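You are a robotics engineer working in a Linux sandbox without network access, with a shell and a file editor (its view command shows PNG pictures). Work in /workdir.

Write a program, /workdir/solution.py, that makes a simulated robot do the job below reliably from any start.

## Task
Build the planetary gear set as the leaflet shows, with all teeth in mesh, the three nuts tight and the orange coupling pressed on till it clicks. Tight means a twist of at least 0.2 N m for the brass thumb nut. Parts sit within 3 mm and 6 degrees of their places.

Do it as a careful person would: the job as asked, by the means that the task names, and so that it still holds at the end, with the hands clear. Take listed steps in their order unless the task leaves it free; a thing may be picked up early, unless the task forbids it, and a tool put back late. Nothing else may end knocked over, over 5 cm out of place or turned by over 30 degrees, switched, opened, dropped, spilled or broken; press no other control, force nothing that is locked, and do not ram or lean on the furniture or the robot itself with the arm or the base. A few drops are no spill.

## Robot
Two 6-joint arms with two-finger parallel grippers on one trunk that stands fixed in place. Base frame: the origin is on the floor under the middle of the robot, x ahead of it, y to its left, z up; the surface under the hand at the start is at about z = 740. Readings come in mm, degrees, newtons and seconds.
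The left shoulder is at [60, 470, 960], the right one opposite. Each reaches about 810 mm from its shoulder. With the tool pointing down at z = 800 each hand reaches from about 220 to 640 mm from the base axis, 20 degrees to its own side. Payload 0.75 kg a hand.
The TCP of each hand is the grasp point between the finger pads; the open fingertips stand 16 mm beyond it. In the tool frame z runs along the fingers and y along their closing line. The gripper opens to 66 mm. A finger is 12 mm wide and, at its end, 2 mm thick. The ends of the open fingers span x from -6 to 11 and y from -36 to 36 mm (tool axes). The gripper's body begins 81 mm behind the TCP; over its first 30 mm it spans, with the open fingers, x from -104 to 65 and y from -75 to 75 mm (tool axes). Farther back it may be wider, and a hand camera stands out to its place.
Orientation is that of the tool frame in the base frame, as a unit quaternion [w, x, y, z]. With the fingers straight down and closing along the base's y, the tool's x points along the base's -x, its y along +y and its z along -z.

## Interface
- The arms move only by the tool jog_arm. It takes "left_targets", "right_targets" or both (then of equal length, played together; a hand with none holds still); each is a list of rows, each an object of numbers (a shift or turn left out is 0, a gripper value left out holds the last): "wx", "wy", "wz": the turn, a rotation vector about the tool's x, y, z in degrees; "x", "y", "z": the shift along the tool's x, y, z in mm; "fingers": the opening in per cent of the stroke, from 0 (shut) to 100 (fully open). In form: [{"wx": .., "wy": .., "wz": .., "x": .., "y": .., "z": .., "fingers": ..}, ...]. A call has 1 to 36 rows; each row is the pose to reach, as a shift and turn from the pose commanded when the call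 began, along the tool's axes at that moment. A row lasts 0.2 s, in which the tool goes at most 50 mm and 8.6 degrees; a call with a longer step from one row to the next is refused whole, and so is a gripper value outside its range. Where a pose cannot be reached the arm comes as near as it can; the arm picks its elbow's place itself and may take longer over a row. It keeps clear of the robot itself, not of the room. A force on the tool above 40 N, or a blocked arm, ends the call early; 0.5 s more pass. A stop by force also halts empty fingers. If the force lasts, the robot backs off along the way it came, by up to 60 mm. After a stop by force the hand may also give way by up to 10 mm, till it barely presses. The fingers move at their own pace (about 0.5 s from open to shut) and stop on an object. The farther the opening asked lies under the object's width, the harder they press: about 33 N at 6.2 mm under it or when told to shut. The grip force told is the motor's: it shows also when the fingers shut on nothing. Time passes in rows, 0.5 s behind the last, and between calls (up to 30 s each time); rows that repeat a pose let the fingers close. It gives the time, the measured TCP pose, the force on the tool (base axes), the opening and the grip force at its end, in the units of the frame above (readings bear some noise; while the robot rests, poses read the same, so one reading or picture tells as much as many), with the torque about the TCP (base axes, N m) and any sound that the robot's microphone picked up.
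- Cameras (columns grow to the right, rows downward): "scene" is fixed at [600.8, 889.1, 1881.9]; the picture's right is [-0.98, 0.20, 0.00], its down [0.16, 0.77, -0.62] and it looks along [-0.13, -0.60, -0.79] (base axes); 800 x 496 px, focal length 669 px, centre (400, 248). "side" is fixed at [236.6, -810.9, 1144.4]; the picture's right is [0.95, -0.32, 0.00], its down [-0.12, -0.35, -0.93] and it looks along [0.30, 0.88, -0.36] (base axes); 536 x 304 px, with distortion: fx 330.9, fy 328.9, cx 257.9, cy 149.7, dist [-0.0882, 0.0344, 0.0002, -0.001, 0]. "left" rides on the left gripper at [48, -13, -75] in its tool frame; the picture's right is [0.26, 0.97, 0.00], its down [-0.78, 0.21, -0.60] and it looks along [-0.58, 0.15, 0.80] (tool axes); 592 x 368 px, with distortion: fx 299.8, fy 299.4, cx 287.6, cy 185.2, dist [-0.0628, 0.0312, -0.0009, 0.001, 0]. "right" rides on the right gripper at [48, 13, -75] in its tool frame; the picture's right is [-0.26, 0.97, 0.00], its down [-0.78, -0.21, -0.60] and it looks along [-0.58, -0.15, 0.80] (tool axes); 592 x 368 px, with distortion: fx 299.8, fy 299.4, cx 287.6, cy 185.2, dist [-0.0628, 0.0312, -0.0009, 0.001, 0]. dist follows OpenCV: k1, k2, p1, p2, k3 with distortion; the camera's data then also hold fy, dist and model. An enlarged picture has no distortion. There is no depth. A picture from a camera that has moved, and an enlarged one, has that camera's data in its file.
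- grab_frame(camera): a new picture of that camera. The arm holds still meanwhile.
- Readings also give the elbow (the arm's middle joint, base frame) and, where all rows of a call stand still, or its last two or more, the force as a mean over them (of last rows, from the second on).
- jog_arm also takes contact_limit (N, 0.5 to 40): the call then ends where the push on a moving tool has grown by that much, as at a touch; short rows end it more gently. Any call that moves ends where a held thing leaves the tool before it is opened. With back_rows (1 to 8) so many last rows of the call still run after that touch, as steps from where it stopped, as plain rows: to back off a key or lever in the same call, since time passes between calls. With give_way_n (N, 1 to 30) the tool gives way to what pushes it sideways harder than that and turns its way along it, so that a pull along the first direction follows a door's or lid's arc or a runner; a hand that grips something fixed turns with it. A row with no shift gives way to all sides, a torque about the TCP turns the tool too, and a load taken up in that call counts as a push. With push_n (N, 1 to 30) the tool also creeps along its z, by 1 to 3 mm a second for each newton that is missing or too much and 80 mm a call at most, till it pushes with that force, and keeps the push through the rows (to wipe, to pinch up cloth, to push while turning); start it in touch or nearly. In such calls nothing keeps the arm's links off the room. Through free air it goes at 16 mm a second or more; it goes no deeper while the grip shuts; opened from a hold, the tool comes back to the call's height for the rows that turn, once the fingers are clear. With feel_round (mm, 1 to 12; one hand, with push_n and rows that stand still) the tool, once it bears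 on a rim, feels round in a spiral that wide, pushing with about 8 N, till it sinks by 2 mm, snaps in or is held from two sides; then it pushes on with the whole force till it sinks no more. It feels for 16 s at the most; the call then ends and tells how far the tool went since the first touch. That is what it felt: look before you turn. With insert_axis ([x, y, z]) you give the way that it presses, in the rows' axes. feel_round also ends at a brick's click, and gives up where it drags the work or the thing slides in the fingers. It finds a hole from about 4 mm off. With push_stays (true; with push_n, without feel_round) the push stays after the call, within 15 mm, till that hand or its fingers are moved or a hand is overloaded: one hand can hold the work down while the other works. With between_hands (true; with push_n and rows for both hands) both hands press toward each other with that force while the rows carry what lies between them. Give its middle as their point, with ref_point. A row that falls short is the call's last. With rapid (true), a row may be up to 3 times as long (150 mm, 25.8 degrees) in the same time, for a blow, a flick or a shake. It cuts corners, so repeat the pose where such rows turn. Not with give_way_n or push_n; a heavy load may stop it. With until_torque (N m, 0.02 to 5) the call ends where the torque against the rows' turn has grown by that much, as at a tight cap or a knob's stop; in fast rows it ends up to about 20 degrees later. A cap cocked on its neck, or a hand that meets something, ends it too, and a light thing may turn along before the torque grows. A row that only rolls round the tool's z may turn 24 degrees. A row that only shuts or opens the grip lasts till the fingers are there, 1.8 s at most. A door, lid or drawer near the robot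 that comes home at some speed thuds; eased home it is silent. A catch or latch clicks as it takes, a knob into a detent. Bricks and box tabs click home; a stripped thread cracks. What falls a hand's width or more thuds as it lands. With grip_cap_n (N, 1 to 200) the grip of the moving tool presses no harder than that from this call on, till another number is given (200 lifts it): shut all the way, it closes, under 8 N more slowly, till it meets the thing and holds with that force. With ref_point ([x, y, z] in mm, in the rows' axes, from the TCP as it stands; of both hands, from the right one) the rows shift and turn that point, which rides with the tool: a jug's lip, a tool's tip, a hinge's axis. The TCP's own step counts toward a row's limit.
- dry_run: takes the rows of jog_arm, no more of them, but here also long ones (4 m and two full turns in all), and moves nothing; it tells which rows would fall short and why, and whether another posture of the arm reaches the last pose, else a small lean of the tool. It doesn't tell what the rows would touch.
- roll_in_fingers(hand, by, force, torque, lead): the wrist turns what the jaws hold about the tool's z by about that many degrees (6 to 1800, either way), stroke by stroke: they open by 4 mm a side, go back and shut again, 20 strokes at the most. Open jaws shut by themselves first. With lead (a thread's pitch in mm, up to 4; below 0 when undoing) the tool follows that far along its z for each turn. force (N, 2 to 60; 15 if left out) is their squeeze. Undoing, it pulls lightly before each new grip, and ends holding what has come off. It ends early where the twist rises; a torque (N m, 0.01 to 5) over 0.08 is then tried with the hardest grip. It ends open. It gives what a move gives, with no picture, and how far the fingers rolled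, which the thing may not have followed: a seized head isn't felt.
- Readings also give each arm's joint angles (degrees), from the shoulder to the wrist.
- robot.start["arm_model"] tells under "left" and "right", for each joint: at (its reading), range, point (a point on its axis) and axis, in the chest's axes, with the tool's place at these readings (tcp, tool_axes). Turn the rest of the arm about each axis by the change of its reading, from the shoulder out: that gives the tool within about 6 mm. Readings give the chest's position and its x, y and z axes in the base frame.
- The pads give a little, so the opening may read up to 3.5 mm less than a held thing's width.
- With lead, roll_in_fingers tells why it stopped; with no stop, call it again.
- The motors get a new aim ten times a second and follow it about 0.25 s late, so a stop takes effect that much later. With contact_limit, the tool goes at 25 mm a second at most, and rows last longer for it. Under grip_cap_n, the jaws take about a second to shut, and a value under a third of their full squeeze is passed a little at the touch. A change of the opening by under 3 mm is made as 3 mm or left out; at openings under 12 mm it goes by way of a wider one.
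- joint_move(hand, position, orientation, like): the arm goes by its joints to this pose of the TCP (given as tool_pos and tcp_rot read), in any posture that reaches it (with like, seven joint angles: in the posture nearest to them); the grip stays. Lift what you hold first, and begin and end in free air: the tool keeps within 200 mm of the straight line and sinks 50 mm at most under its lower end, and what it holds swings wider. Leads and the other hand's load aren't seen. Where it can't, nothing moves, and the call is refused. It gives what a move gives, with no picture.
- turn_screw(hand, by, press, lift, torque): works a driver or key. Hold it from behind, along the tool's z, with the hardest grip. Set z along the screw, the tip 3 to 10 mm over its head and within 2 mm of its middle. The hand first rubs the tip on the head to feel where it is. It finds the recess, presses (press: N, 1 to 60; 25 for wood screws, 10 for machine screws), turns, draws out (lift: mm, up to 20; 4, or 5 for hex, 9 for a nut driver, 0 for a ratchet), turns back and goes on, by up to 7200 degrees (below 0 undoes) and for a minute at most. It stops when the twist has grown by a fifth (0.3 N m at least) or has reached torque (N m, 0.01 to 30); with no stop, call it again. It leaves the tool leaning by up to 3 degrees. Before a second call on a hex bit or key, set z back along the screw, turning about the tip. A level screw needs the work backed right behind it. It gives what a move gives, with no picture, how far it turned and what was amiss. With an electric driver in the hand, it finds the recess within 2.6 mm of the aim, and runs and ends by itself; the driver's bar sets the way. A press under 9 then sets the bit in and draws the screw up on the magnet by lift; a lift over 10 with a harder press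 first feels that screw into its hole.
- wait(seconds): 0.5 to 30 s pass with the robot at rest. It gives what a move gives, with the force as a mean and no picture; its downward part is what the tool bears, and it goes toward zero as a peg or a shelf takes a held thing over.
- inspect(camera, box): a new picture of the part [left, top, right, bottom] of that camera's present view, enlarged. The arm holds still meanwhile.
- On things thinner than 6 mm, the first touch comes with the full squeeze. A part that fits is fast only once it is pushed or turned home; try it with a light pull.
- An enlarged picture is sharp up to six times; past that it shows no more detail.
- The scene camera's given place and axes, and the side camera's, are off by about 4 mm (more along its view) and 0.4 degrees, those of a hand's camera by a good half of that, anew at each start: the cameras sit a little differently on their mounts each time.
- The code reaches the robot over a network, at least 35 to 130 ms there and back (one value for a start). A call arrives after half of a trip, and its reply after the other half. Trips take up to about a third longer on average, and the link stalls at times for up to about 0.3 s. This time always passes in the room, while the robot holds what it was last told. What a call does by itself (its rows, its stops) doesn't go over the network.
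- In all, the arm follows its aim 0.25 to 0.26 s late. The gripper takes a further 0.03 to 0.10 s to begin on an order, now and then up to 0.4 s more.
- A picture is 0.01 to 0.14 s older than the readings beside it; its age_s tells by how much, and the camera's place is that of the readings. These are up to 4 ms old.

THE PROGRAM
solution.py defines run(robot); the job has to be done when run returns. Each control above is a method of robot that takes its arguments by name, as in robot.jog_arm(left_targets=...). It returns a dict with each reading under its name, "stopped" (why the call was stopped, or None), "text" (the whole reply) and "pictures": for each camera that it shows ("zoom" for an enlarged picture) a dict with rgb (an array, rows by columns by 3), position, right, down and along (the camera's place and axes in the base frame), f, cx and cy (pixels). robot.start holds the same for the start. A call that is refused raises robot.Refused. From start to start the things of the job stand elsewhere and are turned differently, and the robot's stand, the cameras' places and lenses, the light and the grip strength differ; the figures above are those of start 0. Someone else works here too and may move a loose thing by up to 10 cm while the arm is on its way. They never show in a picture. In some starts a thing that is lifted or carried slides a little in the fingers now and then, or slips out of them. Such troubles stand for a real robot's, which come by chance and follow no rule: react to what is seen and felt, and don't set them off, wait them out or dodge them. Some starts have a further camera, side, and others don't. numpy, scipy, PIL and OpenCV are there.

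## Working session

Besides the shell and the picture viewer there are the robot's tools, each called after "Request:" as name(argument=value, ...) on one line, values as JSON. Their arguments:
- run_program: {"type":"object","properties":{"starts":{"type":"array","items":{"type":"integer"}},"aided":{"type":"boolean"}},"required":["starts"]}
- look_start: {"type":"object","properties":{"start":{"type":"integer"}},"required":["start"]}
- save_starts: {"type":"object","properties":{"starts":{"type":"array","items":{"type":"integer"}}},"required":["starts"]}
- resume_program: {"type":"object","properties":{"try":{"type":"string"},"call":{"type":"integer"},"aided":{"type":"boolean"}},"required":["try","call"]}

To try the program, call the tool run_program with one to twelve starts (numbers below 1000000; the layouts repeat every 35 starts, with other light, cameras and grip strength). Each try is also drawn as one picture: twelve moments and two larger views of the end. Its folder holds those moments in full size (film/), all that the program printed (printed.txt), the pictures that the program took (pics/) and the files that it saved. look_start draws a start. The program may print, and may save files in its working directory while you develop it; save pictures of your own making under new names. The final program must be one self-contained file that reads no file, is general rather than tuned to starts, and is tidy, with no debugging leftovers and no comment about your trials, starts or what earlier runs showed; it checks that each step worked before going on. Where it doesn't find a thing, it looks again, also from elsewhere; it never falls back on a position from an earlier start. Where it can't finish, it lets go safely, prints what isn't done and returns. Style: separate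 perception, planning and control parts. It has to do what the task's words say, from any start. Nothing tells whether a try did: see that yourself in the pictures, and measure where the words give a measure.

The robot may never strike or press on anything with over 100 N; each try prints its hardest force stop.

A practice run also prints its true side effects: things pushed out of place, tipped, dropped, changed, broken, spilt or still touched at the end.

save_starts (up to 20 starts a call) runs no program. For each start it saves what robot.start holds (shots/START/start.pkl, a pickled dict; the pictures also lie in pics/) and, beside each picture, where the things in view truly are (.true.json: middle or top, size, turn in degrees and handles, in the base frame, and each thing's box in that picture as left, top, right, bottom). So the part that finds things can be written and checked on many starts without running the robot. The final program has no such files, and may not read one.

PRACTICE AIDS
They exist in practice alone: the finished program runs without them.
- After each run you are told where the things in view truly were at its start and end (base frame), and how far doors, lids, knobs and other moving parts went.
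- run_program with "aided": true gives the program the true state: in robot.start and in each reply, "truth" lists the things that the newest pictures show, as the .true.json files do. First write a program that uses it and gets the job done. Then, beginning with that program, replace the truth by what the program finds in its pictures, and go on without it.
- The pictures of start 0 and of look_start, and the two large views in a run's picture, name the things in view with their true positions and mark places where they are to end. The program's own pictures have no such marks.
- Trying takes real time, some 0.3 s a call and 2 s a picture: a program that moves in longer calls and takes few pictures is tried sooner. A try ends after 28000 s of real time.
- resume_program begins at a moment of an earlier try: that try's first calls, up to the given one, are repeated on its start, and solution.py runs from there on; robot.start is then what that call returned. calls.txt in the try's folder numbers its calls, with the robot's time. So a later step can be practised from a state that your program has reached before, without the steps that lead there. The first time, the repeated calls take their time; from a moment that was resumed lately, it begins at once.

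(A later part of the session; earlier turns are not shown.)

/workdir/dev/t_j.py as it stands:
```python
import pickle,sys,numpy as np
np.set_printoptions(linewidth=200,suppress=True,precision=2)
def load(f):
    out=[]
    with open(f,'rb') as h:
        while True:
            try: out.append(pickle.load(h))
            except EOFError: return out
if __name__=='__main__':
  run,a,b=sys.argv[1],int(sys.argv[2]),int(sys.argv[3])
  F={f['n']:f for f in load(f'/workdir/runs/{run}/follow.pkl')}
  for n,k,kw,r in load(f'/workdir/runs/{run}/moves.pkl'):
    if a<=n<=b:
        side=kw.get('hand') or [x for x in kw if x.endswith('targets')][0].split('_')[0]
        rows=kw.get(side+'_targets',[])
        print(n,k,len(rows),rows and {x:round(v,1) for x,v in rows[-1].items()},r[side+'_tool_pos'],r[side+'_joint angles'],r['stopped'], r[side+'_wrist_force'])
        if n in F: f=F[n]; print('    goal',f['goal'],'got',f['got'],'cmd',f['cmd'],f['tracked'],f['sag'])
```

```bash
cd /workdir; W=170 dev/lg 053_start125 120 292; cat src/k_hand.py
```

```text
 124 199.9 pulled [-45.9 19.8 0.] (453 183)
 124 199.9 REFIND housing
 126 205.5 housing fit 0.79 n311 (454 183) -89
 128 209.7 housing fit 0.80 n299 (454 183) -89
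 128 209.7 MOUNT left large bearing (475 316) cost 4.3 head -65 lean 0 -> (454 183)
 130 215.8 loose 0.91 [-3.1 -3.3 0.3 0. 0. 0.]
 133 220.6 gripped w 41.0 F 31.8 err [0.7 -0.5 -1.]
 135 222.5 held 0.83 n171 [0.3 0.3 0.4 0.1 -0.3 -0.]
 137 228.1 held 0.86 n172 [0. -0. 0. -0.1 0. -0.]
 138 228.1 align [-0.1 0.5 11.9 -0. 0.2 -0.2] asm 0.72 n137 [0.3 0.6 -0.] 
 139 230.4 sink -1.2 [-0.3 -0.1 0.7 -0.1 0. 0.1] F [-1.9 1.5 10.9]
 144 235.6 asm 0.78 n215 [0.4 0.3 -0.2] 
 145 235.6 seated 0.89 n182 [0.2 -0.2 0.4 -0. -0. 0.]
 145 235.6 MOUNT left planet carrier (672 496) cost 3.1 head -13 lean 18 -> (454 183)
 147 241.5 loose 0.75 [-5.5 2.4 -0.7 0.1 0.1 -0.6]
 150 245.8 gripped w 11.2 F 31.8 err [0.8 -0.3 -2.1]
 151 247.6 ~off l [-2.4 -0.5 -5.5] [-0.02, 0.14, 0.76, -0.09, -0.55, 0.05] sag [0.1, 0.1, 0.3, -0.1, 0.2, 0.2] True
 152 247.6 held 0.76 n123 [-0. -0.1 1.2 0.5 0.3 -0.1]
 154 254.8 held 0.77 n123 [0. 0.1 0. 0.1 -0.1 0.]
 155 254.8 align [-0.2 -0.1 18.3 0.2 0.3 -0.2] asm 0.68 n159 [0.1 0.3 0.2] 
 156 257.4 sink 4.0 [-0.9 -0.4 5.2 -0.3 0.1 -0.1] F [-0.3 -0.5 2.1]
 157 257.4 held 0.77 n123 [0. -0.1 0.1 -0.1 -0. -0.]
 158 259.0 sink -3.0 [-1. -0.5 0.1 -0.3 0.2 0.1] F [-5.2 2.7 6.9]
 159 259.0 held 0.76 n122 [0.2 0.2 0. 0.3 -0.3 -0.1]
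 164 264.9 asm 0.77 n159 [-0.1 0.2 -0.1] 
 165 264.9 seated 0.75 n167 [-0.6 -0.7 0. 0.1 -0. 0.2]
 165 264.9 MOUNT left planet pin (578 284) cost 0.0 head -20 lean 0 -> (480 168)
 167 270.0 loose 0.73 [-4.1 -4.4 0.5 0. 0. 0.]
 171 275.1 gripped w 8.8 F 32.3 err [-0.1 -1.1 0.1]
 173 277.0 held 0.88 n56 [-0.5 0.4 0.9 0.4 -0.9 -0.]
 175 281.8 held 0.88 n54 [-0.1 -0. 0.1 -0.1 0. 0.]
 176 281.8 align [-1.9 -1.1 14. -0.3 -0.1 -0.3] asm 0.67 n132 [0.4 0.3 0.] carrier 0.63 -179.6
 178 283.1 align [-0.8 0.4 12.4 -0.2 0.2 0.] asm 0.69 n126 [0.3 0. 0.1] carrier 0.65 -179.2
 179 285.1 sink 0.6 [-0.1 -0.2 0.7 -0.1 0.1 -0.1] F [1.5 -0.2 3.2]
 184 291.0 asm 0.75 n169 [0.1 0.1 -0.1] carrier 0.66 -180.0
 185 291.0 seated 0.87 n82 [-0.2 0.2 1.3 -0. -0.4 -0.]
 185 291.0 MOUNT left planet pin (290 200) cost 0.0 head -49 lean 0 -> (454 212)
 187 296.4 loose 0.78 [-4.9 -1.5 -0. 0. -0. -0.]
 191 301.5 gripped w 8.5 F 31.5 err [-0.1 -1.1 0.8]
 193 303.4 held 0.89 n52 [0.5 -0.1 0.1 0.2 -0.8 -0.]
 195 308.4 held 0.87 n53 [-0.2 0. 0.4 -0.1 0.1 0.]
 196 308.4 align [-0.9 1.6 13. -0. 0.6 -0.1] asm 0.70 n163 [0.2 0.1 0.1] carrier 0.60 -179.1
 198 309.7 align [-0.9 1.3 11. -0. 0.6 0.] asm 0.69 n161 [0.1 -0. 0.1] carrier 0.54 -178.9
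 200 311.0 align [-0.3 -0.1 9.5 -0.2 0. 0.] asm 0.69 n158 [0.2 -0.2 0.2] carrier 0.54 -179.4
 201 312.8 sink 0.6 [-0.2 -0.3 0.5 -0. -0. 0.1] F [-0.7 0. 3.4]
 206 318.7 asm 0.74 n303 [-0.1 0. 0.3] carrier 0.67 -179.0
 207 318.7 seated 0.82 n82 [-0.1 -0.1 0.4 -0. -0.1 -0.]
 207 318.7 MOUNT left planet pin (643 224) cost 2.1 head -23 lean 12 -> (428 166)
 209 323.8 loose 0.70 [-5.2 -4.8 0.6 -0. -0. 0.]
 214 329.9 gripped w 8.5 F 32.1 err [1.2 -0.1 0.2]
 216 331.8 held 0.85 n51 [0.1 -0.3 0.4 -0.7 -0.5 0.1]
 218 338.2 held 0.82 n50 [-0.1 0.1 0.1 0.2 -0.1 -0.]
 219 338.2 align [-0.8 0.1 12.8 0.3 0.1 -0.1] asm 0.67 n159 [-0. 0.1 -0.3] carrier 0.71 -179.1
 221 339.3 align [-0.8 0. 11.1 -0.4 0.1 -0.] asm 0.69 n159 [0.2 -0. -0.1] carrier 0.71 -179.0
 222 341.3 sink 0.6 [-0. 0. 1. -0.2 -0.1 0.] F [0. -0.7 4.3]
 227 346.9 asm 0.75 n216 [-0.1 -0. -0.3] carrier 0.75 -179.2
 228 346.9 seated 0.81 n82 [0.6 0. 0.6 -0.3 -1.8 -0.]
 228 346.9 MOUNT left bronze bush (554 583) cost 0.3 head 13 lean 0 -> (481 168)
 230 353.6 loose 0.77 [-1. -4.4 0.2 0. 0. 0.]
 233 357.7 gripped w 13.0 F 32.6 err [-0.2 0.4 -0.8]
 235 359.5 held 0.83 n67 [0.3 0.2 -0.6 0.1 -0.5 -0.]
 237 365.9 held 0.86 n66 [0.1 0.1 -0.3 -0.1 -0.2 -0.]
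 238 365.9 align [0. 0.2 32. -0. -0. -0.2] asm 0.68 n141 [0.3 0.2 -0.] carrier 0.65 -179.5
 239 368.3 sink 18.0 [1.5 0.2 22.6 0.2 -0.7 0.] F [2.1 -0.1 6.5]
 240 368.3 held 0.90 n67 [-0.6 -0.2 0.6 -0.3 1.1 0.]
 241 372.4 ! work 1.5 4 [-0.3 0.2 20.6 0.1 0.1 -0.4] F [-5.6 3.8 6.6]
 242 373.5 sink 18.0 [0.8 0.1 20.6 0.1 -0.2 0.1] F [-4. 1.9 7.]
 243 375.5 sink 8.6 [5.5 1.5 17.8 0.5 -1.4 0.1] F [-1.8 2.3 9.7]
 244 375.5 held 0.87 n67 [1.3 0.1 0.5 0.8 -6.6 0.]
 245 379.7 ! work 1.5 4 [1.3 0.8 17.8 0.1 -0.5 -0.1] F [1.2 -0.8 7.6]
 246 381.3 sink 8.6 [4.4 1.6 15.6 0.4 -1.3 0.2] F [-5.2 4.5 8.6]
 247 381.3 held 0.74 n71 [1.3 -0.7 1.1 -1.2 -7.6 -0.3]
 248 385.7 ! work 3.0 6 [-0.4 2. 13. -0.1 -0. -0.1] F [-6.9 4.6 6.4]
 249 386.9 sink 8.6 [1.6 2.2 11.8 0.2 -0.6 0.] F [9.1 -5. 10.]
 250 386.9 held 0.58 n76 [1.3 0.2 0.5 1.6 -8.5 -0.8]
 250 386.9 !! MISHAP the bronze bush caught on its way in
 253 394.3 held 0.66 n73 [0. 1.5 -1.5 3.7 -0. 0.8]
 254 396.0 sink 6.0 [-0.6 -1.2 4. 0.1 0.1 0.1] F [0.8 -0.9 3.6]
 255 397.4 sink -3.0 [0.2 -1.2 -0.1 -0.1 0.1 -0.1] F [-4.5 0.6 11.5]
 258 401.3 MOUNT left bronze bush (470 329) cost 0.4 head -49 lean 0 -> (480 169)
 260 406.1 loose 0.86 [2.5 0.6 0.4 -0. 0. 0.]
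 263 410.2 gripped w 13.0 F 32.4 err [0.1 -0.1 -0.5]
 265 412.0 held 0.84 n67 [0.1 0.1 0.1 1. -0.3 0.]
 267 416.5 held 0.84 n67 [0.1 -0.2 -0.5 -0.7 0.4 0.]
 268 416.5 align [0.1 -2.5 31.1 -0.8 0.8 -0.1] asm 0.68 n136 [0.3 0.1 0.1] carrier 0.32 -177.5
 270 417.9 align [0.9 0.3 28.9 -0.2 0.4 -0.1] asm 0.67 n139 [0.1 0.2 -0.] carrier 0.34 -177.1
 271 420.1 sink 18.0 [1.1 0.7 18.2 -0.2 -0.3 -0.] F [4. -2.9 3.9]
 272 422.1 sink 6.2 [5.6 -1.6 14.8 -1. -1.6 0.1] F [5.1 -2.5 9.5]
 273 422.1 held 0.90 n67 [-0. 0.1 0.1 0.4 -0.2 -0.]
 274 426.3 ! work 1.5 4 [-6.7 3.8 4.4 0.9 1.1 -0.2] F [-2.4 1.8 2.]
 275 427.8 sink 4.4 [-3.3 1.2 4. 0.2 0.5 0.3] F [-14.1 9.2 6.4]
 276 429.2 sink -3.0 [-3.1 0.6 3.9 0.2 0.4 0.1] F [-12.5 8.4 14.7]
 277 429.2 held 0.77 n48 [0.2 -0.1 0.5 -0.9 -1.6 0.]
 278 433.4 ! work 1.5 4 [-4.4 0.4 3.4 0.2 0.4 -0.3] F [0.7 -2.2 15.8]
 279 434.8 sink -3.0 [-4.5 -0.1 3.5 0.2 0.4 -0.2] F [-15.3 9.9 12.9]
 280 434.8 held 0.77 n49 [-0.2 -0. -0.5 -0.3 1.2 -0.]
 285 440.3 asm 0.72 n179 [-0.2 -0.1 -0.1] carrier 0.37 -177.9
 286 440.3 seated 0.28 n81 [-2.9 2.1 2.7 5.1 1.6 -0.2]
 288 444.2 asm 0.70 n239 [0. 0. -0.1] carrier 0.39 -177.8
 289 444.2 seated 0.24 n76 [0.1 -0.4 1.5 -0.3 2. 0.]
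 291 449.6 asm 0.72 n249 [0.1 0.2 -0.2] carrier 0.35 -178.8
 292 449.6 seated 0.22 n81 [-0.2 0.4 0.6 1.7 1.2 0.]
 292 449.6 !! MISHAP the bronze bush does not sit in its place
 292 449.6 SEARCH bronze bush


class Mishap(Exception):
    """A step did not go as planned."""


class Hand(Arm):
    """What an arm does with the things on the bench: look at them, take them, carry them and set them down."""

    def __init__(self, robot, model, bench):
        super().__init__(robot, model)
        self.bench, self.partner, self.parked = bench, None, False
        self.held, self.hold, self.idle_sag = None, None, self.extra_sag

    def empty(self):
        """Takes note that the part is no longer in the fingers; gives that part."""
        thing, self.held = self.held, None
        most = 0.2 * thing.kind.weight              # of the joints' sag that its weight can have caused
        self.extra_sag = self.extra_sag - np.clip(self.extra_sag - self.idle_sag, -most, most)
        thing.pose = self.tool @ self.hold
        return thing

    def stopped(self, reason):
        """Passes on why a call was stopped, unless the part has left the fingers."""
        if self.held and self.width < self.held.kind.grip[0] - 5.5:
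            thing = self.empty()
            if not self.bench.in_housing(thing):
                self.bench.lose(thing)
            raise Mishap(f'the {thing.kind.name} slipped out of the fingers')
        return reason

    def rise(self, height, step=8.0, **options):
        goal = within_reach(self.model, shifted(self.tool, UP * height), self.held.kind.weight if self.held else 0.0)
        return self.stopped(self.follow(between(self.tool, goal, step), free=False, **options))

    def ease(self):
        """Takes the push off whatever the hand bears on."""
        self.follow([self.tool] * 2, free=False)

    def go(self, goal, opening=None):
        for _ in range(3):
            self.anchor()
            path = route(self.model, self.tool, goal, self.bench, self.held, self.hold)
            stopped = self.stopped(self.follow(path, opening=opening))
            if not stopped or stopped == 'out of reach' and np.linalg.norm((self.tool - goal)[:3, 3]) < 25:
                return
            self.rise(20)
        raise Mishap(f'the {self.side} arm was stopped on its way')

    def park(self):
        if not self.parked:
            heading = -10 * np.sign(SHOULDERS[self.side][1])
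            self.go(pose(leaning(heading), SHOULDERS[self.side] + polar(270, heading, 20)), STROKE)
            self.parked = True

    def travel(self, goal, opening=None):
        self.partner.park()
        self.parked = False
        self.go(goal, opening)

    def view(self, point, distance, *manner):
        """Brings the camera to look at a point; tells whether the arm can."""
        tool = viewpoint(self.model, point, distance, *manner)
        if tool is not None:
            self.travel(tool, STROKE)
        return tool is not None

    def scan(self):
        """Takes a wide picture, and a closer one of each patch in it that no known thing accounts for."""
        bench, wide, tried, found = self.bench, self.look(), [], []

        def worth_a_look(patch):
            return (likely_kinds(patch, bench.missing()) and not bench.table.was_dismissed(patch)
                    and all(np.linalg.norm(patch.spot - old.spot) > 6 or patch.area < 0.7 * old.area for old in tried))

        while patch := next(filter(worth_a_look, strange_patches(wide, bench.things)), None):
            tried.append(patch)
            close = self.look(ball(patch.spot, patch.radius + 22), 0.0)
            if thing := identify(bench, wide, close, patch, likely_kinds(patch, bench.missing())):
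                bench.add(thing, found)
                found.append(thing)
            else:
                bench.table.dismissed.append(patch)
        bench.table.note(wide, bench.things)

    def hover(self, thing, grasp):
        """Goes over a thing with open fingers; gives a picture of it."""
        rise = max(45.0, 25 + min(thing.kind.height, 71) - thing.kind.grip[1])
        obstacles = np.vstack([self.bench.obstacles(), self.bench.table.clutter])
        self.travel(hover_pose(self.model, grasp_pose(thing.kind, thing.pose, *grasp[1:]), rise, obstacles), STROKE)
        return self.look(np.vstack([thing.bounds, ball(thing.position, 30)]), 0.15)

    def close_on(self, thing, grasp):
        """Comes down round a thing from over it and grips it."""
        kind, tool = thing.kind, grasp_pose(thing.kind, thing.pose, *grasp[1:])
        opening = min(STROKE, kind.grip[0] + 12)
        over = shifted(tool, UP * max(13 + min(kind.height, 71) - kind.grip[1], self.tool[2, 3] - tool[2, 3] - 25))
        stopped = self.follow(between(self.tool, within_reach(self.model, over), 8), opening=opening)
        stopped = stopped or self.glide(tool, 8)
        for least in (1.6, 2.5, 3.0):
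            if not stopped and least < np.linalg.norm((self.tool - tool)[:3, 3]) < 8:
                stopped = self.follow([tool] * 2)
        if not stopped and np.linalg.norm((self.tool - tool)[:3, 3]) < 4:
            self.hold, self.idle_sag = inverse(self.tool) @ thing.pose, self.extra_sag
            self.grip(0)
            if -4.2 < self.width - kind.grip[0] < (9 if thing.toppled else 2.8):
                if not grasp.side:
                    self.hold[1, 3] -= apply(self.hold, [0, 0, kind.grip[1]])[1]
                return
            self.grip(opening)
        self.rise(45)
        raise Mishap(f'the fingers missed the {kind.name}')

    def measure_loose(self, picture, thing):
        """Makes sure that a part still stands where it did."""
        fit = self.bench.see_loose(picture, thing)
        if fit.score < (0.4 if thing.toppled else 0.5):
            self.bench.lose(thing)
            raise Mishap(f'the {thing.kind.name} is not where it was')
        thing.pose = fit.pose

    def find_again(self, thing, grasp):
        self.measure_loose(self.hover(thing, grasp), thing)

    def take(self, thing, grasp):
        self.find_again(thing, grasp)
        self.close_on(thing, grasp)
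        self.held = thing
        self.stopped(self.glide(within_reach(self.model, shifted(self.tool, UP * 35), thing.kind.weight), 8))
        self.see_held()

    def see_held(self):
        """Measures how the part sits in the fingers."""
        self.held.pose = self.tool @ self.hold
        picture = self.look(self.held.bounds, 0.15)
        fit = self.bench.see_held(picture, self.held, self.hold)
        if fit.score > 0.35:
            self.hold = inverse(picture.tool) @ fit.pose
        self.held.pose = picture.tool @ self.hold

    def over(self, goal, height):
        """The tool's pose that holds the part at this height over its goal."""
        return shifted(goal, UP * height) @ inverse(self.hold)

    def offset(self, goal):
        """The twist from the goal to the part in the fingers."""
        return pose_twist(inverse(goal) @ self.tool @ self.hold)

    def height(self, goal):
        """How far the highest side of the part in the fingers stands over its goal."""
        offset = self.offset(goal)
        return offset[2] + self.held.kind.radius * math.radians(max(0.0, np.linalg.norm(offset[3:5]) - 1.5))

    def sink(self, goal, height, step=2.0):
        return self.stopped(self.follow(between(self.tool, self.over(goal, height), step, 1.0), free=False))

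    def let_go(self, spare):
        """Opens the fingers a little and draws them off the part that they held."""
        thing = self.empty()
        self.ease()
        self.grip(thing.kind.grip[0] + spare)
        self.rise(min(thing.kind.height, 71) - thing.kind.grip[1] + 25, 5.0)
        self.anchor()

    def set_down(self, goal):
        def gap():
            return (self.tool @ self.hold - goal)[2, 3]

        thing, toppled = self.held, self.held.toppled
        self.travel(self.over(goal, 25))
        self.see_held()
        self.sink(goal, 6, 5.0)
        self.sink(goal, -3)
        if gap() > 2.5:
            self.sink(goal, -6)
        if gap() > 4:
            self.bench.table.keep_off(goal[:3, 3])
            raise Mishap(f'the {thing.kind.name} does not come down on the table')
        self.let_go(10)
        settling = aligning(thing.pose[:3, 2], goal[:3, 2])
        thing.pose = pose(settling @ thing.pose[:3, :3], [*thing.position[:2], goal[2, 3]])
        if toppled:                                 # it settles by itself, and has to be looked for
            self.bench.lose(thing)

    def carry(self, move):
        self.take(move.thing, move.grasp)
        self.set_down(move.goal)

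    def pull(self, thing, shift):
        """Draws the thing in the fingers over the table, leaning into its friction bit by bit."""
< truncated lines 295-311 >
... the carrier top over the table with the shut fingers pressed into one of its holes."""
        thing, (_, heading, lean, hole) = move.thing, move.grasp
        self.hover(Thing(TOP_HOLE, thing.pose @ pose(position=[*hole, 0])), move.grasp._replace(side=0))
        self.measure_loose(self.look(thing.bounds, 0.15), thing)
        start, end = (grasp_pose(TOP_HOLE, placed, heading, lean)
                      for placed in (thing.pose @ pose(position=[*hole, 0]), move.goal))
        if not self.follow(between(self.tool, shifted(start, UP * 14), 8), opening=0):
            path = between(self.tool, start, 2) + [start] * 2 + between(start, end, 3)
            self.follow(path, forces=[-UP * np.clip(2.0 * (row - 5), 0, 5) for row in range(len(path))])
        self.rise(40, 5.0)
        self.bench.lose(thing)


class Builder(Hand):
    """A hand that also puts parts into the housing."""

    def see_goal(self, goal):
        """The place for the held part, as a new picture shows it."""
        picture = self.look()
        self.held.pose = picture.tool @ self.hold
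        self.bench.see_assembly(picture)
        return self.bench.slot_near(self.held.kind, goal)

    def line_up(self, goal, height):
        """Brings the part straight over its place, no lower than this height; gives that place."""
        sag = self.extra_sag
        for round_ in range(5):
            goal = self.see_goal(goal)
            offset = self.offset(goal)
            if not self.held.kind.pitch:
                goal, offset[5] = goal @ pose(about_z(offset[5])), 0.0
            leeway = 4.0 if round_ == 4 else 0.0
            if np.linalg.norm(offset[:2]) < 0.8 + 0.15 * round_ + leeway and np.abs(offset[3:]).max() < 0.7 + leeway:
                return goal
            if not leeway:
                aim = self.over(goal, np.clip(offset[2] - 1, height - 1.5, height + 2))
                self.stopped(self.follow(between(self.tool, aim, 1.5, 0.7)))
        self.extra_sag = sag
        raise Mishap(f'the {self.held.kind.name} cannot be lined up')

    def work_in(self, goal, width, force):
        """Presses the part lightly on what it caught on, and circles and twists it till it finds its way."""
        height, twist = self.height(goal), min(5.0, math.degrees(width / self.held.kind.radius))
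        path, forces = [], []
        for step in range(17):
            swell = min(1, step / 3, (16 - step) / 3)
            place = upright(polar(width * swell, 45 * step, height), twist * swell * math.sin(1.25 * step))
            path.append(goal @ place @ inverse(self.hold))
            forces.append(-UP * force * min(1, (step + 1) / 2))
        self.stopped(self.follow(path, forces=forces))

    def sinks_to(self, goal, low):
        """Lowers the part toward a height; tells whether it has come near enough.

        At the seat that leaves a little way to drop, since the fingertips may land on the seat's rim.
        """
        enough = max(low, 0) + 3.5
        self.sink(goal, min(low, self.offset(goal)[2]))
        if self.height(goal) > enough and self.force[2] < 6.5:        # only the joints' friction holds it back
            self.sink(goal, low - 3.5)
        if self.held.kind.period or self.height(goal) > enough - 0.5 or low > 0 and self.force[2] > 9:
            self.see_held()
        return self.height(goal) < enough

    def aim_anew(self, goal, side, twist):
        """Lifts the sun gear off the planets' teeth, and holds it a little aside and turned; gives that aim."""
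        gap = yaw_of(self.bench.mounted(CARRIER)[0].pose) + 60 + 120 * side
        aim = shifted(goal @ pose(about_z(twist)), polar(1.0, gap))
        self.sink(goal, SUN.catches[-1] + 3.5)
        self.stopped(self.follow(between(self.tool, self.over(aim, SUN.catches[-1] + 2.5), 0.7, 2.0)))
        return aim

    def get_down(self, goal, low):
        """Lowers the part to a height, past whatever it catches on; gives its goal, which a gear may have turned."""
        hold, aim, workings = self.hold, goal, [(1.5, 4), (3.0, 6), (1.5, 9), (3.0, 9)]
        twists = [4, -4, 8, -8, 0] if self.held.kind is SUN else []
        while not self.sinks_to(aim, low):
            if not workings or np.linalg.norm(pose_twist(inverse(hold) @ self.hold)[3:]) > 20:
                raise Mishap(f'the {self.held.kind.name} caught on its way in')
            if twists and self.height(goal) < SUN.catches[-1] + 2:
                aim = self.aim_anew(goal, len(twists), twists.pop(0))
            else:
                self.work_in(aim, *workings.pop(0))
        return pose(aim[:3, :3], goal[:3, 3])

    def lower(self, goal):
        kind = self.held.kind
        for catch in [catch for catch in kind.catches if catch < self.height(goal) + 2]:
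            if self.height(goal) > catch + 12:
                self.stopped(self.glide(self.over(goal, catch + 6), 4, free=False))
                goal = self.line_up(goal, catch + 5)
            goal = self.get_down(goal, max(catch - 7, -3))
        low = math.inf
        while kind not in (NUT, COUPLING) and self.height(goal) > 1.8 and low > -3:
            low = max(self.height(goal) - 12, -3)
            goal = self.get_down(goal, low)
        if kind in (LARGE_BEARING, SMALL_BEARING) and self.height(goal) > 1.8:
            self.work_in(goal, 1.5 + 0.5 * min(len(self.held.failures), 3), 4)
        return goal

    def press_home(self, goal):
        """Pushes the coupling on till it clicks."""
        for force in (8, 14, 20, 26, 32):
            tool = self.over(goal, self.offset(goal)[2])
            self.stopped(self.follow([tool] * 4, forces=[-UP * force * share for share in (0.7, 0.85, 1, 1)]))
            if {'snap', 'click'} & set(self.sounds):
                return
        raise Mishap('the coupling does not click')

    @property
    def wrist_angle(self):
        return solve_joints(self.side, self.command)[5]

    @property
    def twist(self):
        return self.reply[self.side + '_torque'][2]

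    def roll(self, angle, step, opening, **options):
        """Sets the fingers, then turns the hand about its own axis."""
        count = math.ceil(abs(angle) / step)
        rows = [{'fingers': 100 * opening / STROKE}] + [{'wz': angle * (row + 1) / count} for row in range(count)]
        self.note(self.robot.jog_arm(**{self.side + '_targets': rows}, **options))
        self.command = self.command @ pose(about_z(angle))
        if stopped := self.reply['stopped']:
            self.lose_track(stopped=True)
            self.ease()
        if self.width < NUT.grip[0] - 4.5:
            raise Mishap('the fingers slid off the nut')
        return stopped

    def take_new_hold(self, nut, goal):
        """Lets go of the nut, turns back and centres the fingers on it; gives its height over its seat."""
        self.roll(-158 - self.wrist_angle, 23.9, 34)
        self.bench.see_assembly(self.look())
        goal = self.bench.slot_near(NUT, goal)
        fit = self.bench.see_mounted(self.look(apply(goal, ball(UP * 12, 22))), nut, goal)
        offset = pose_twist(inverse(goal) @ fit.pose)
        if fit.score < 0.6 or np.linalg.norm(offset[:2]) > 2.5:
            raise Mishap('the nut is not on its stud')
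        nut.pose = fit.pose
        middle = (goal[:3, 3] + UP * offset[2] + nut.position) / 2 + UP * (NUT.grip[1] + TIP - 0.5)
        for least in (1.8, 2.0, 2.3):
            if np.linalg.norm((self.tool[:3, 3] - middle) * [1, 1, 0.8]) > least:
                self.follow(between(self.tool, pose(aligning(self.tool[:3, 2], -UP) @ self.tool[:3, :3], middle), 1.5))
        return offset[2]

    def run_down(self, nut, goal, height):
        """Spins the nut with a light grip till it is nearly down."""
        heights = []
        while not heights or height > 1.9 and (len(heights) < 4 or heights[-4] - height > 0.6):
            if height > 1.9:
                self.roll(min(158 - self.wrist_angle, (height - 1.3) * 360 / THREAD_PITCH), 23.9, 22.5)
            height = self.take_new_hold(nut, goal)
            heights.append(height)
        if height > 3:
            raise Mishap('the nut does not run down its stud')

    def comes_tight(self):
        """Turns the nut slowly with a firm grip, and in small steps once it resists; tells whether it came tight."""
        while (room := 137 - self.wrist_angle) > 10:
            if self.roll(min(room, 150), 4.5, 0, until_torque=0.13) or self.twist > 0.15:
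                most = 0.0
                for step in range(10):
                    self.roll(2.5, 3, 0)
                    most = max(most, self.twist)
                    slipped = most > max(NUT_TORQUE, self.twist + 0.08)
                    if most > 0.15 and step == 9 or most > NUT_TORQUE + 0.06 or slipped:
                        return most > NUT_TORQUE
                    if step == 3 and most <= 0.15:
                        break
        return False

    def tighten(self, goal):
        """Screws the nut in the fingers down, and draws the hand off it."""
        height, nut = self.height(goal), self.empty()
        try:
            self.ease()
            self.run_down(nut, goal, height)
            for _ in range(6):
                if self.comes_tight():
                    return
                self.take_new_hold(nut, goal)
            raise Mishap('the nut does not come tight')
        finally:
            if self.width > NUT.grip[0] - 4.5:
                self.grip(34)
            self.rise(45, 6)
            self.anchor()
            self.roll(-self.wrist_angle, 23.9, STROKE)

    def measure(self, thing, goal):
        """A close look at a part in the housing; gives its fit and its place."""
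        picture = self.look(apply(goal, thing.kind.bounds), 0.3)
        self.bench.see_assembly(picture)
        goal = self.bench.slot_near(thing.kind, goal)
        return self.bench.see_mounted(picture, thing, goal), goal

    def inspect_mounted(self, thing, goal):
        """Steps back from a part that was let go in the housing, and makes sure that it sits in its place."""
        self.rise(40, 14, opening=STROKE)
        best, slack = None, 2 if thing.kind is COUPLING else min(len(thing.failures), 2)
        for swing in (None, -30, 30):
            if swing:
                self.view(goal[:3, 3], 220, 12, swing)
            self.bench.see_assembly(self.look(self.bench.housing.bounds), learn=True)
            fit, goal = self.measure(thing, self.bench.slot_near(thing.kind, goal))
            if fit.score > (best.score - 0.05 if best else 0.45):
                best, thing.pose, offset = fit, fit.pose, pose_twist(inverse(goal) @ fit.pose)
                in_mesh = not thing.kind.teeth or abs(offset[5]) < 6.5 + 1.5 * slack
                if in_mesh and np.abs(offset[:3]).max() < 1.9 + 0.4 * slack and np.linalg.norm(offset[3:5]) < 3 + slack:
                    seen = goal if thing.kind in (LARGE_BEARING, RING, COVER) else fit.pose     # these have no play
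                    thing.pose = upright([*seen[:2, 3], goal[2, 3]], yaw_of(seen))
                    return self.bench.set_mounted(thing)
        if not best:
            self.bench.lose(thing)
        raise Mishap(f'the {thing.kind.name} does not sit in its place')

    def check_mesh(self):
        """Measures how the planets' teeth stand. One that the ring gear would land on no longer counts as mounted."""
        bench, errors = self.bench, {}
        self.view(bench.housing.position + UP * PLANET.seat, 190)
        bench.see_assembly(self.look(bench.housing.bounds), learn=True)
        for planet in bench.mounted(PLANET):
            fit = bench.see_mounted(self.look(planet.bounds, 0.3), planet, planet.pose)
            planet.pose = upright(planet.position, yaw_of(fit.pose))
            errors[planet] = abs(wrap(yaw_of(fit.pose) - bench.meshing_yaw(PLANET), PLANET.pitch))
        worst = max(errors, key=errors.get)
        worst.mounted = errors[worst] < 0.28 * PLANET.pitch
        return worst.mounted

    def bring(self, move):
        """Takes a part from the table and holds it straight over its place; gives that place."""
        thing, kind, yaw = move.thing, move.thing.kind, yaw_of(move.thing.pose)
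        self.take(thing, move.grasp)
        goal = self.bench.slot_near(kind, move.goal @ pose(about_z(yaw_of(thing.pose) - yaw)))
        if kind.radius > 50:
            self.travel(within_reach(self.model, self.over(goal, kind.catches[0] + 7 + kind.sway), kind.weight))
            self.see_held()
            self.stopped(self.glide(self.over(goal, kind.catches[0] + 7), 5))
        else:
            self.travel(self.over(goal, kind.catches[0] + 7))
        self.see_held()
        return self.line_up(goal, kind.catches[0] + 3)

    def take_again(self, move):
        """Grips a part that sits badly in the housing and lifts it clear of what it caught on; gives its place."""
        thing, kind = move.thing, move.thing.kind
        self.find_again(thing, move.grasp)
        self.close_on(thing, move.grasp)
        self.held = thing
        self.see_held()
        goal = self.bench.slot_near(kind, thing.pose)
        if kind in FLAT and np.linalg.norm(self.offset(goal)[:2]) > 6:
            self.rise(max(10.0, kind.catches[0] + kind.sway - 2 * self.offset(goal)[2] + self.height(goal)), 4)
        height = self.height(goal)
        if kind is NUT and height < 5.5:
            return goal
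        if height > 1.8 or kind is SUN:
            height = min([catch for catch in kind.catches if catch > height - 4], default=height) + 2
        self.sink(goal, height + 2)
        self.see_held()
        return self.line_up(goal, height + 2)

    def runs_on_studs(self, goal):
        """Whether the studs guide the held part: it then binds less when it is let go than when it is pulled."""
        kind, offset = self.held.kind, self.offset(goal)
        return kind in (RING, COVER) and offset[2] < kind.catches[-1] - 3 and np.linalg.norm(offset[:2]) < 4

    def mount(self, move):
        thing, kind, goal = move.thing, move.thing.kind, move.goal
        self.sounds = []
        try:
            goal = self.lower(self.take_again(move) if self.bench.in_housing(thing) else self.bring(move))
            if kind is COUPLING:
                self.press_home(goal)
        except Mishap:
            if self.held and kind is CARRIER_TOP:             # a sun gear that is a tooth off forces the pins aside
                self.bench.mounted(SUN)[0].mounted = False
            if self.held and not self.runs_on_studs(goal):
                raise
            if not self.held:
                if kind in (NUT, COUPLING) or thing not in self.bench.things or not self.bench.in_housing(thing):
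                    raise
                self.grip(kind.grip[0] + 6)
                self.rise(kind.height + 25, 5.0)
        if self.held and kind is NUT:
            self.tighten(goal)
        elif self.held:
            self.let_go(6)
        self.inspect_mounted(thing, goal)
```

```bash
cd /workdir; ls runs/053_start125/d | sed -n 1,200p | tr '\n' ' '; cat dev/pp.py; cd dev; python t_j.py 053_start125 236 252
```

```text
0020_id.jpg 0021_id.jpg 0022_id.jpg 0023_id.jpg 0024_id.jpg 0025_id.jpg 0026_id.jpg 0027_id.jpg 0028_id.jpg 0029_id.jpg 0030_id.jpg 0031_id.jpg 0034_id.jpg 0035_id.jpg 0036_id.jpg 0037_id.jpg 0038_id.jpg 0039_id.jpg 0042_id.jpg 0043_id.jpg 0044_id.jpg 0045_id.jpg 0046_id.jpg 0065_id.jpg 0066_id.jpg 0067_id.jpg 0068_id.jpg 0073_id.jpg 0076_id.jpg 0077_id.jpg 0080_loose.jpg 0085_held.jpg 0087_held.jpg 0094_loose.jpg 0099_held.jpg 0101_held.jpg 0130_loose.jpg 0135_held.jpg 0137_held.jpg 0138_align.jpg 0145_seated.jpg 0147_loose.jpg 0152_held.jpg 0154_held.jpg 0155_align.jpg 0157_held.jpg 0159_held.jpg 0165_seated.jpg 0167_loose.jpg 0173_held.jpg 0175_held.jpg 0176_align.jpg 0178_align.jpg 0185_seated.jpg 0187_loose.jpg 0193_held.jpg 0195_held.jpg 0196_align.jpg 0198_align.jpg 0200_align.jpg 0207_seated.jpg 0209_loose.jpg 0216_held.jpg 0218_held.jpg 0219_align.jpg 0221_align.jpg 0228_seated.jpg 0230_loose.jpg 0235_held.jpg 0237_held.jpg 0238_align.jpg 0240_held.jpg 0244_held.jpg 0247_held.jpg 0250_held.jpg 0253_held.jpg 0260_loose.jpg 0265_held.jpg 0267_held.jpg 0268_align.jpg 0270_align.jpg 0273_held.jpg 0277_held.jpg 0280_held.jpg 0286_seated.jpg 0289_seated.jpg 0292_seated.jpg 0304_id.jpg 0315_id.jpg 0318_id.jpg 0323_id.jpg 0326_id.jpg 0329_id.jpg 0330_id.jpg 0335_id.jpg 0336_id.jpg 0342_id.jpg 0345_id.jpg 0348_id.jpg 0351_id.jpg 0354_id.jpg 0359_id.jpg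 0380_id.jpg 0391_id.jpg 0401_loose.jpg 0406_held.jpg 0408_held.jpg 0409_align.jpg 0411_align.jpg 0413_align.jpg 0416_held.jpg 0419_held.jpg 0422_held.jpg 0425_held.jpg 0428_held.jpg 0431_held.jpg 0438_loose.jpg 0444_held.jpg 0446_held.jpg 0447_align.jpg 0449_align.jpg 0452_held.jpg 0455_held.jpg 0458_held.jpg 0461_held.jpg 0464_held.jpg 0467_held.jpg 0476_loose.jpg 0482_held.jpg 0484_held.jpg 0485_align.jpg 0487_align.jpg 0490_held.jpg 0493_held.jpg 0496_held.jpg 0499_held.jpg 0502_held.jpg 0505_held.jpg 0514_loose.jpg 0519_held.jpg 0521_held.jpg 0522_align.jpg 0524_align.jpg 0526_align.jpg 0529_held.jpg 0532_held.jpg 0535_held.jpg 0538_held.jpg 0541_held.jpg 0550_loose.jpg 0555_held.jpg 0557_held.jpg 0558_align.jpg 0560_align.jpg 0562_align.jpg 0565_held.jpg 0568_held.jpg 0571_held.jpg 0574_held.jpg 0577_held.jpg 0580_held.jpg 0589_loose.jpg 0594_held.jpg 0596_held.jpg 0597_align.jpg 0599_align.jpg 0608_seated.jpg 0611_seated.jpg 0614_seated.jpg 0626_id.jpg 0639_id.jpg 0640_id.jpg 0645_id.jpg 0648_id.jpg 0649_id.jpg 0656_id.jpg 0666_id.jpg 0669_id.jpg 0676_id.jpg 0681_id.jpg 0715_loose.jpg 0720_held.jpg 0722_held.jpg 0723_align.jpg 0725_align.jpg 0734_seated.jpg 0737_seated.jpg 0740_seated.jpg 0742_loose.jpg 0742_seated.jpg 0746_held.jpg 0748_held.jpg 0749_align.jpg 0751_align.jpg 0753_align.jpg 0755_align.jpg 0757_align.jpg 0763_seated.jpg 0766_seated.jpg 0769_seated.jpg """pp.py cols scale run:call ... -> v/t.png ; raw pictures of these calls"""
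import sys, glob, cv2, numpy as np
def pic_file(run, call):
    L = [l.split() for l in open(f'/workdir/runs/{run}/calls.txt')]
    calls = [int(l[0]) for l in L if l[-1] == 'inspect']
    fs = sorted(glob.glob(f'/workdir/runs/{run}/pics/*zoom.png'), key=lambda f: int(f.split('/')[-1].split('_')[0]))
    calls = calls[len(calls) - len(fs):]
    return fs[max(i for i, c in enumerate(calls) if c <= call)]
if __name__ == '__main__':
    cols, sc = int(sys.argv[1]), float(sys.argv[2]); ims = []
    for a in sys.argv[3:]:
        run, call = a.split(':'); dbg = call.startswith('d'); call = int(call.lstrip('d'))
        f = sorted(glob.glob(f'/workdir/runs/{run}/d/{call:04d}_*'))[0] if dbg else pic_file(run, call)
        im = cv2.resize(cv2.imread(f), (int(592 * sc), int(368 * sc)), interpolation=cv2.INTER_CUBIC if sc > 1 else cv2.INTER_AREA)
        cv2.putText(im, a[4:], (4, im.shape[0] - 6), 0, 0.45, (0, 0, 255), 1); ims.append(im)
    ims += [ims[0] * 0] * (-len(ims) % cols)
    cv2.imwrite('/workdir/v/t.png', np.vstack([np.hstack(ims[i:i + cols]) for i in range(0, len(ims), cols)]))
236 jog_arm 28 {'x': 193.4, 'y': -370.6, 'z': -31.1, 'wx': -0.3, 'wy': 3.0, 'wz': 48.5} [481.4, 172.2, 848.1] [35.1, 40.7, 0.0, 68.9, 0.4, 72.5, 3.3] None [1.3, -0.6, 2.8]
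    goal [-35.03  40.71  69.03  -0.55  72.21  -3.4 ] got [-35.11  40.68  69.    -0.38  72.39  -3.41] cmd [-35.1   40.26  69.17  -0.43  71.93  -3.36] True [ 0.02  0.09 -0.19  0.01  0.2   0.03]
239 jog_arm 7 {'x': -0.1, 'y': -0.1, 'z': 13.7, 'wx': -0.0, 'wy': 0.2, 'wz': -0.0} [482.5, 171.7, 838.6] [35.1, 41.2, 0.0, 69.9, 0.4, 70.4, 3.3] None [2.1, -0.1, 6.5]
    goal [-35.04  41.84  69.71  -0.45  70.63  -3.29] got [-35.08  41.2   69.94  -0.41  70.3   -3.36] cmd [-35.13  41.39  69.86  -0.4   70.29  -3.42] True [ 0.02  0.09 -0.19  0.01  0.2   0.03]
241 jog_arm 17 {'x': 2.6, 'y': 1.4, 'z': 1.7, 'wx': 0.0, 'wy': -0.3, 'wz': -0.2} [481.7, 172.9, 836.0] [35.1, 40.9, 0.0, 71.0, 0.3, 69.2, 3.0] None [-5.6, 3.8, 6.6]
    goal [-35.04  40.71  70.89  -0.41  69.43  -3.31] got [-35.06  40.91  71.02  -0.29  69.19  -3.02] cmd [-34.99  40.79  71.32  -0.42  69.18  -3.44] True [ 0.02  0.09 -0.19  0.01  0.2   0.03]
242 jog_arm 2 {'x': -2.8, 'y': -0.4, 'z': -1.0, 'wx': 0.1, 'wy': -0.9, 'wz': -0.0} [482.3, 172.1, 836.0] [35.0, 40.9, 0.0, 71.0, 0.4, 69.0, 3.3] None [-4.0, 1.9, 7.0]
    goal [-35.04  41.11  71.18  -0.41  68.75  -3.32] got [-35.08  40.92  71.    -0.33  68.95  -3.5 ] cmd [-34.98  40.67  71.33  -0.48  68.41  -3.44] True [ 0.02  0.09 -0.19  0.01  0.2   0.03]
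243 jog_arm 7 {'x': -0.1, 'y': 0.1, 'z': 9.4, 'wx': -0.0, 'wy': -0.0, 'wz': 0.2} [486.1, 169.8, 833.1] [35.0, 41.2, 0.0, 71.1, 0.3, 67.3, 3.4] None [-1.8, 2.3, 9.7]
    goal [-35.04  41.89  71.66  -0.4   67.49  -3.32] got [-35.09  41.13  71.19  -0.23  67.24  -3.56] cmd [-34.98  41.45  71.81  -0.48  67.15  -3.26] True [ 0.02  0.09 -0.19  0.01  0.2   0.03]
245 jog_arm 17 {'x': 0.7, 'y': -0.2, 'z': -4.9, 'wx': -1.1, 'wy': 7.3, 'wz': -0.1} [484.2, 171.3, 832.9] [35.2, 46.4, 0.0, 61.5, -0.2, 79.2, 3.6] None [1.2, -0.8, 7.6]
    goal [-35.3   46.43  61.26   0.25  79.98  -3.68] got [-35.26  46.41  61.58   0.28  79.16  -3.58] cmd [-35.24  46.47  61.67   0.17  79.59  -3.81] True [ 0.02  0.09 -0.19  0.01  0.2   0.03]
246 jog_arm 5 {'x': -2.8, 'y': -1.1, 'z': 4.6, 'wx': 0.0, 'wy': -0.7, 'wz': 0.1} [486.6, 169.8, 830.7] [35.2, 46.6, 0.0, 61.7, -0.3, 78.2, 3.7] None [-5.2, 4.5, 8.6]
    goal [-35.29  47.24  61.88   0.25  78.55  -3.71] got [-35.26  46.53  61.72   0.32  78.07  -3.84] cmd [-35.34  46.77  62.03   0.18  78.21  -3.83] True [ 0.02  0.09 -0.19  0.01  0.2   0.03]
248 jog_arm 18 {'x': 0.9, 'y': 0.8, 'z': 1.1, 'wx': -3.3, 'wy': 7.9, 'wz': -0.5} [485.5, 172.3, 826.9] [36.0, 54.2, 0.0, 48.8, -2.8, 91.9, 4.8] None [-6.9, 4.6, 6.4]
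    goal [-36.27  53.93  48.5    2.77  92.49  -5.1 ] got [-36.05  54.22  48.77   2.79  91.92  -4.83] cmd [-36.21  54.19  49.01   2.64  92.01  -5.23] True [ 0.02  0.09 -0.19  0.01  0.2   0.03]
249 jog_arm 3 {'x': -2.7, 'y': -1.3, 'z': -0.8, 'wx': -0.0, 'wy': -1.0, 'wz': 0.1} [486.8, 171.1, 825.7] [36.1, 54.2, 0.0, 49.0, -2.9, 91.2, 5.1] None [9.1, -5.0, 10.0]
    goal [-36.26  54.51  49.06   2.77  91.35  -5.17] got [-36.1   54.21  48.92   2.86  91.19  -5.05] cmd [-36.35  54.    49.21   2.7   91.01  -5.29] True [ 0.02  0.09 -0.19  0.01  0.2   0.03]
251 jog_arm 6 {'x': 4.2, 'y': 4.9, 'z': -47.0, 'wx': 0.3, 'wy': -2.9, 'wz': 0.0} [486.4, 170.7, 848.1] [36.1, 52.7, 0.0, 47.4, -2.8, 94.1, 5.1] None [2.5, -0.9, -5.6]
    goal [-36.03  52.91  47.02   2.81  94.38  -4.83] got [-36.16  52.66  47.55   2.85  94.01  -5.22] cmd [-36.12  50.43  46.55   2.74  94.32  -4.77] True [ 0.02  0.09 -0.19  0.01  0.2   0.03]
252 jog_arm 21 {'x': 81.2, 'y': 127.5, 'z': 111.4, 'wx': 8.6, 'wy': 13.9, 'wz': -32.6} [475.6, 333.1, 786.1] [17.0, 46.7, 0.0, 74.1, 2.7, 82.7, 18.9] None [1.5, 0.0, 3.0]
    goal [-16.99  46.77  74.18  -2.78  82.75 -19.  ] got [-17.04  46.66  74.11  -2.63  82.68 -18.86] cmd [-16.94  46.32  74.33  -2.86  82.41 -18.93] True [ 0.    0.06 -0.21  0.06  0.18  0.07]
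```

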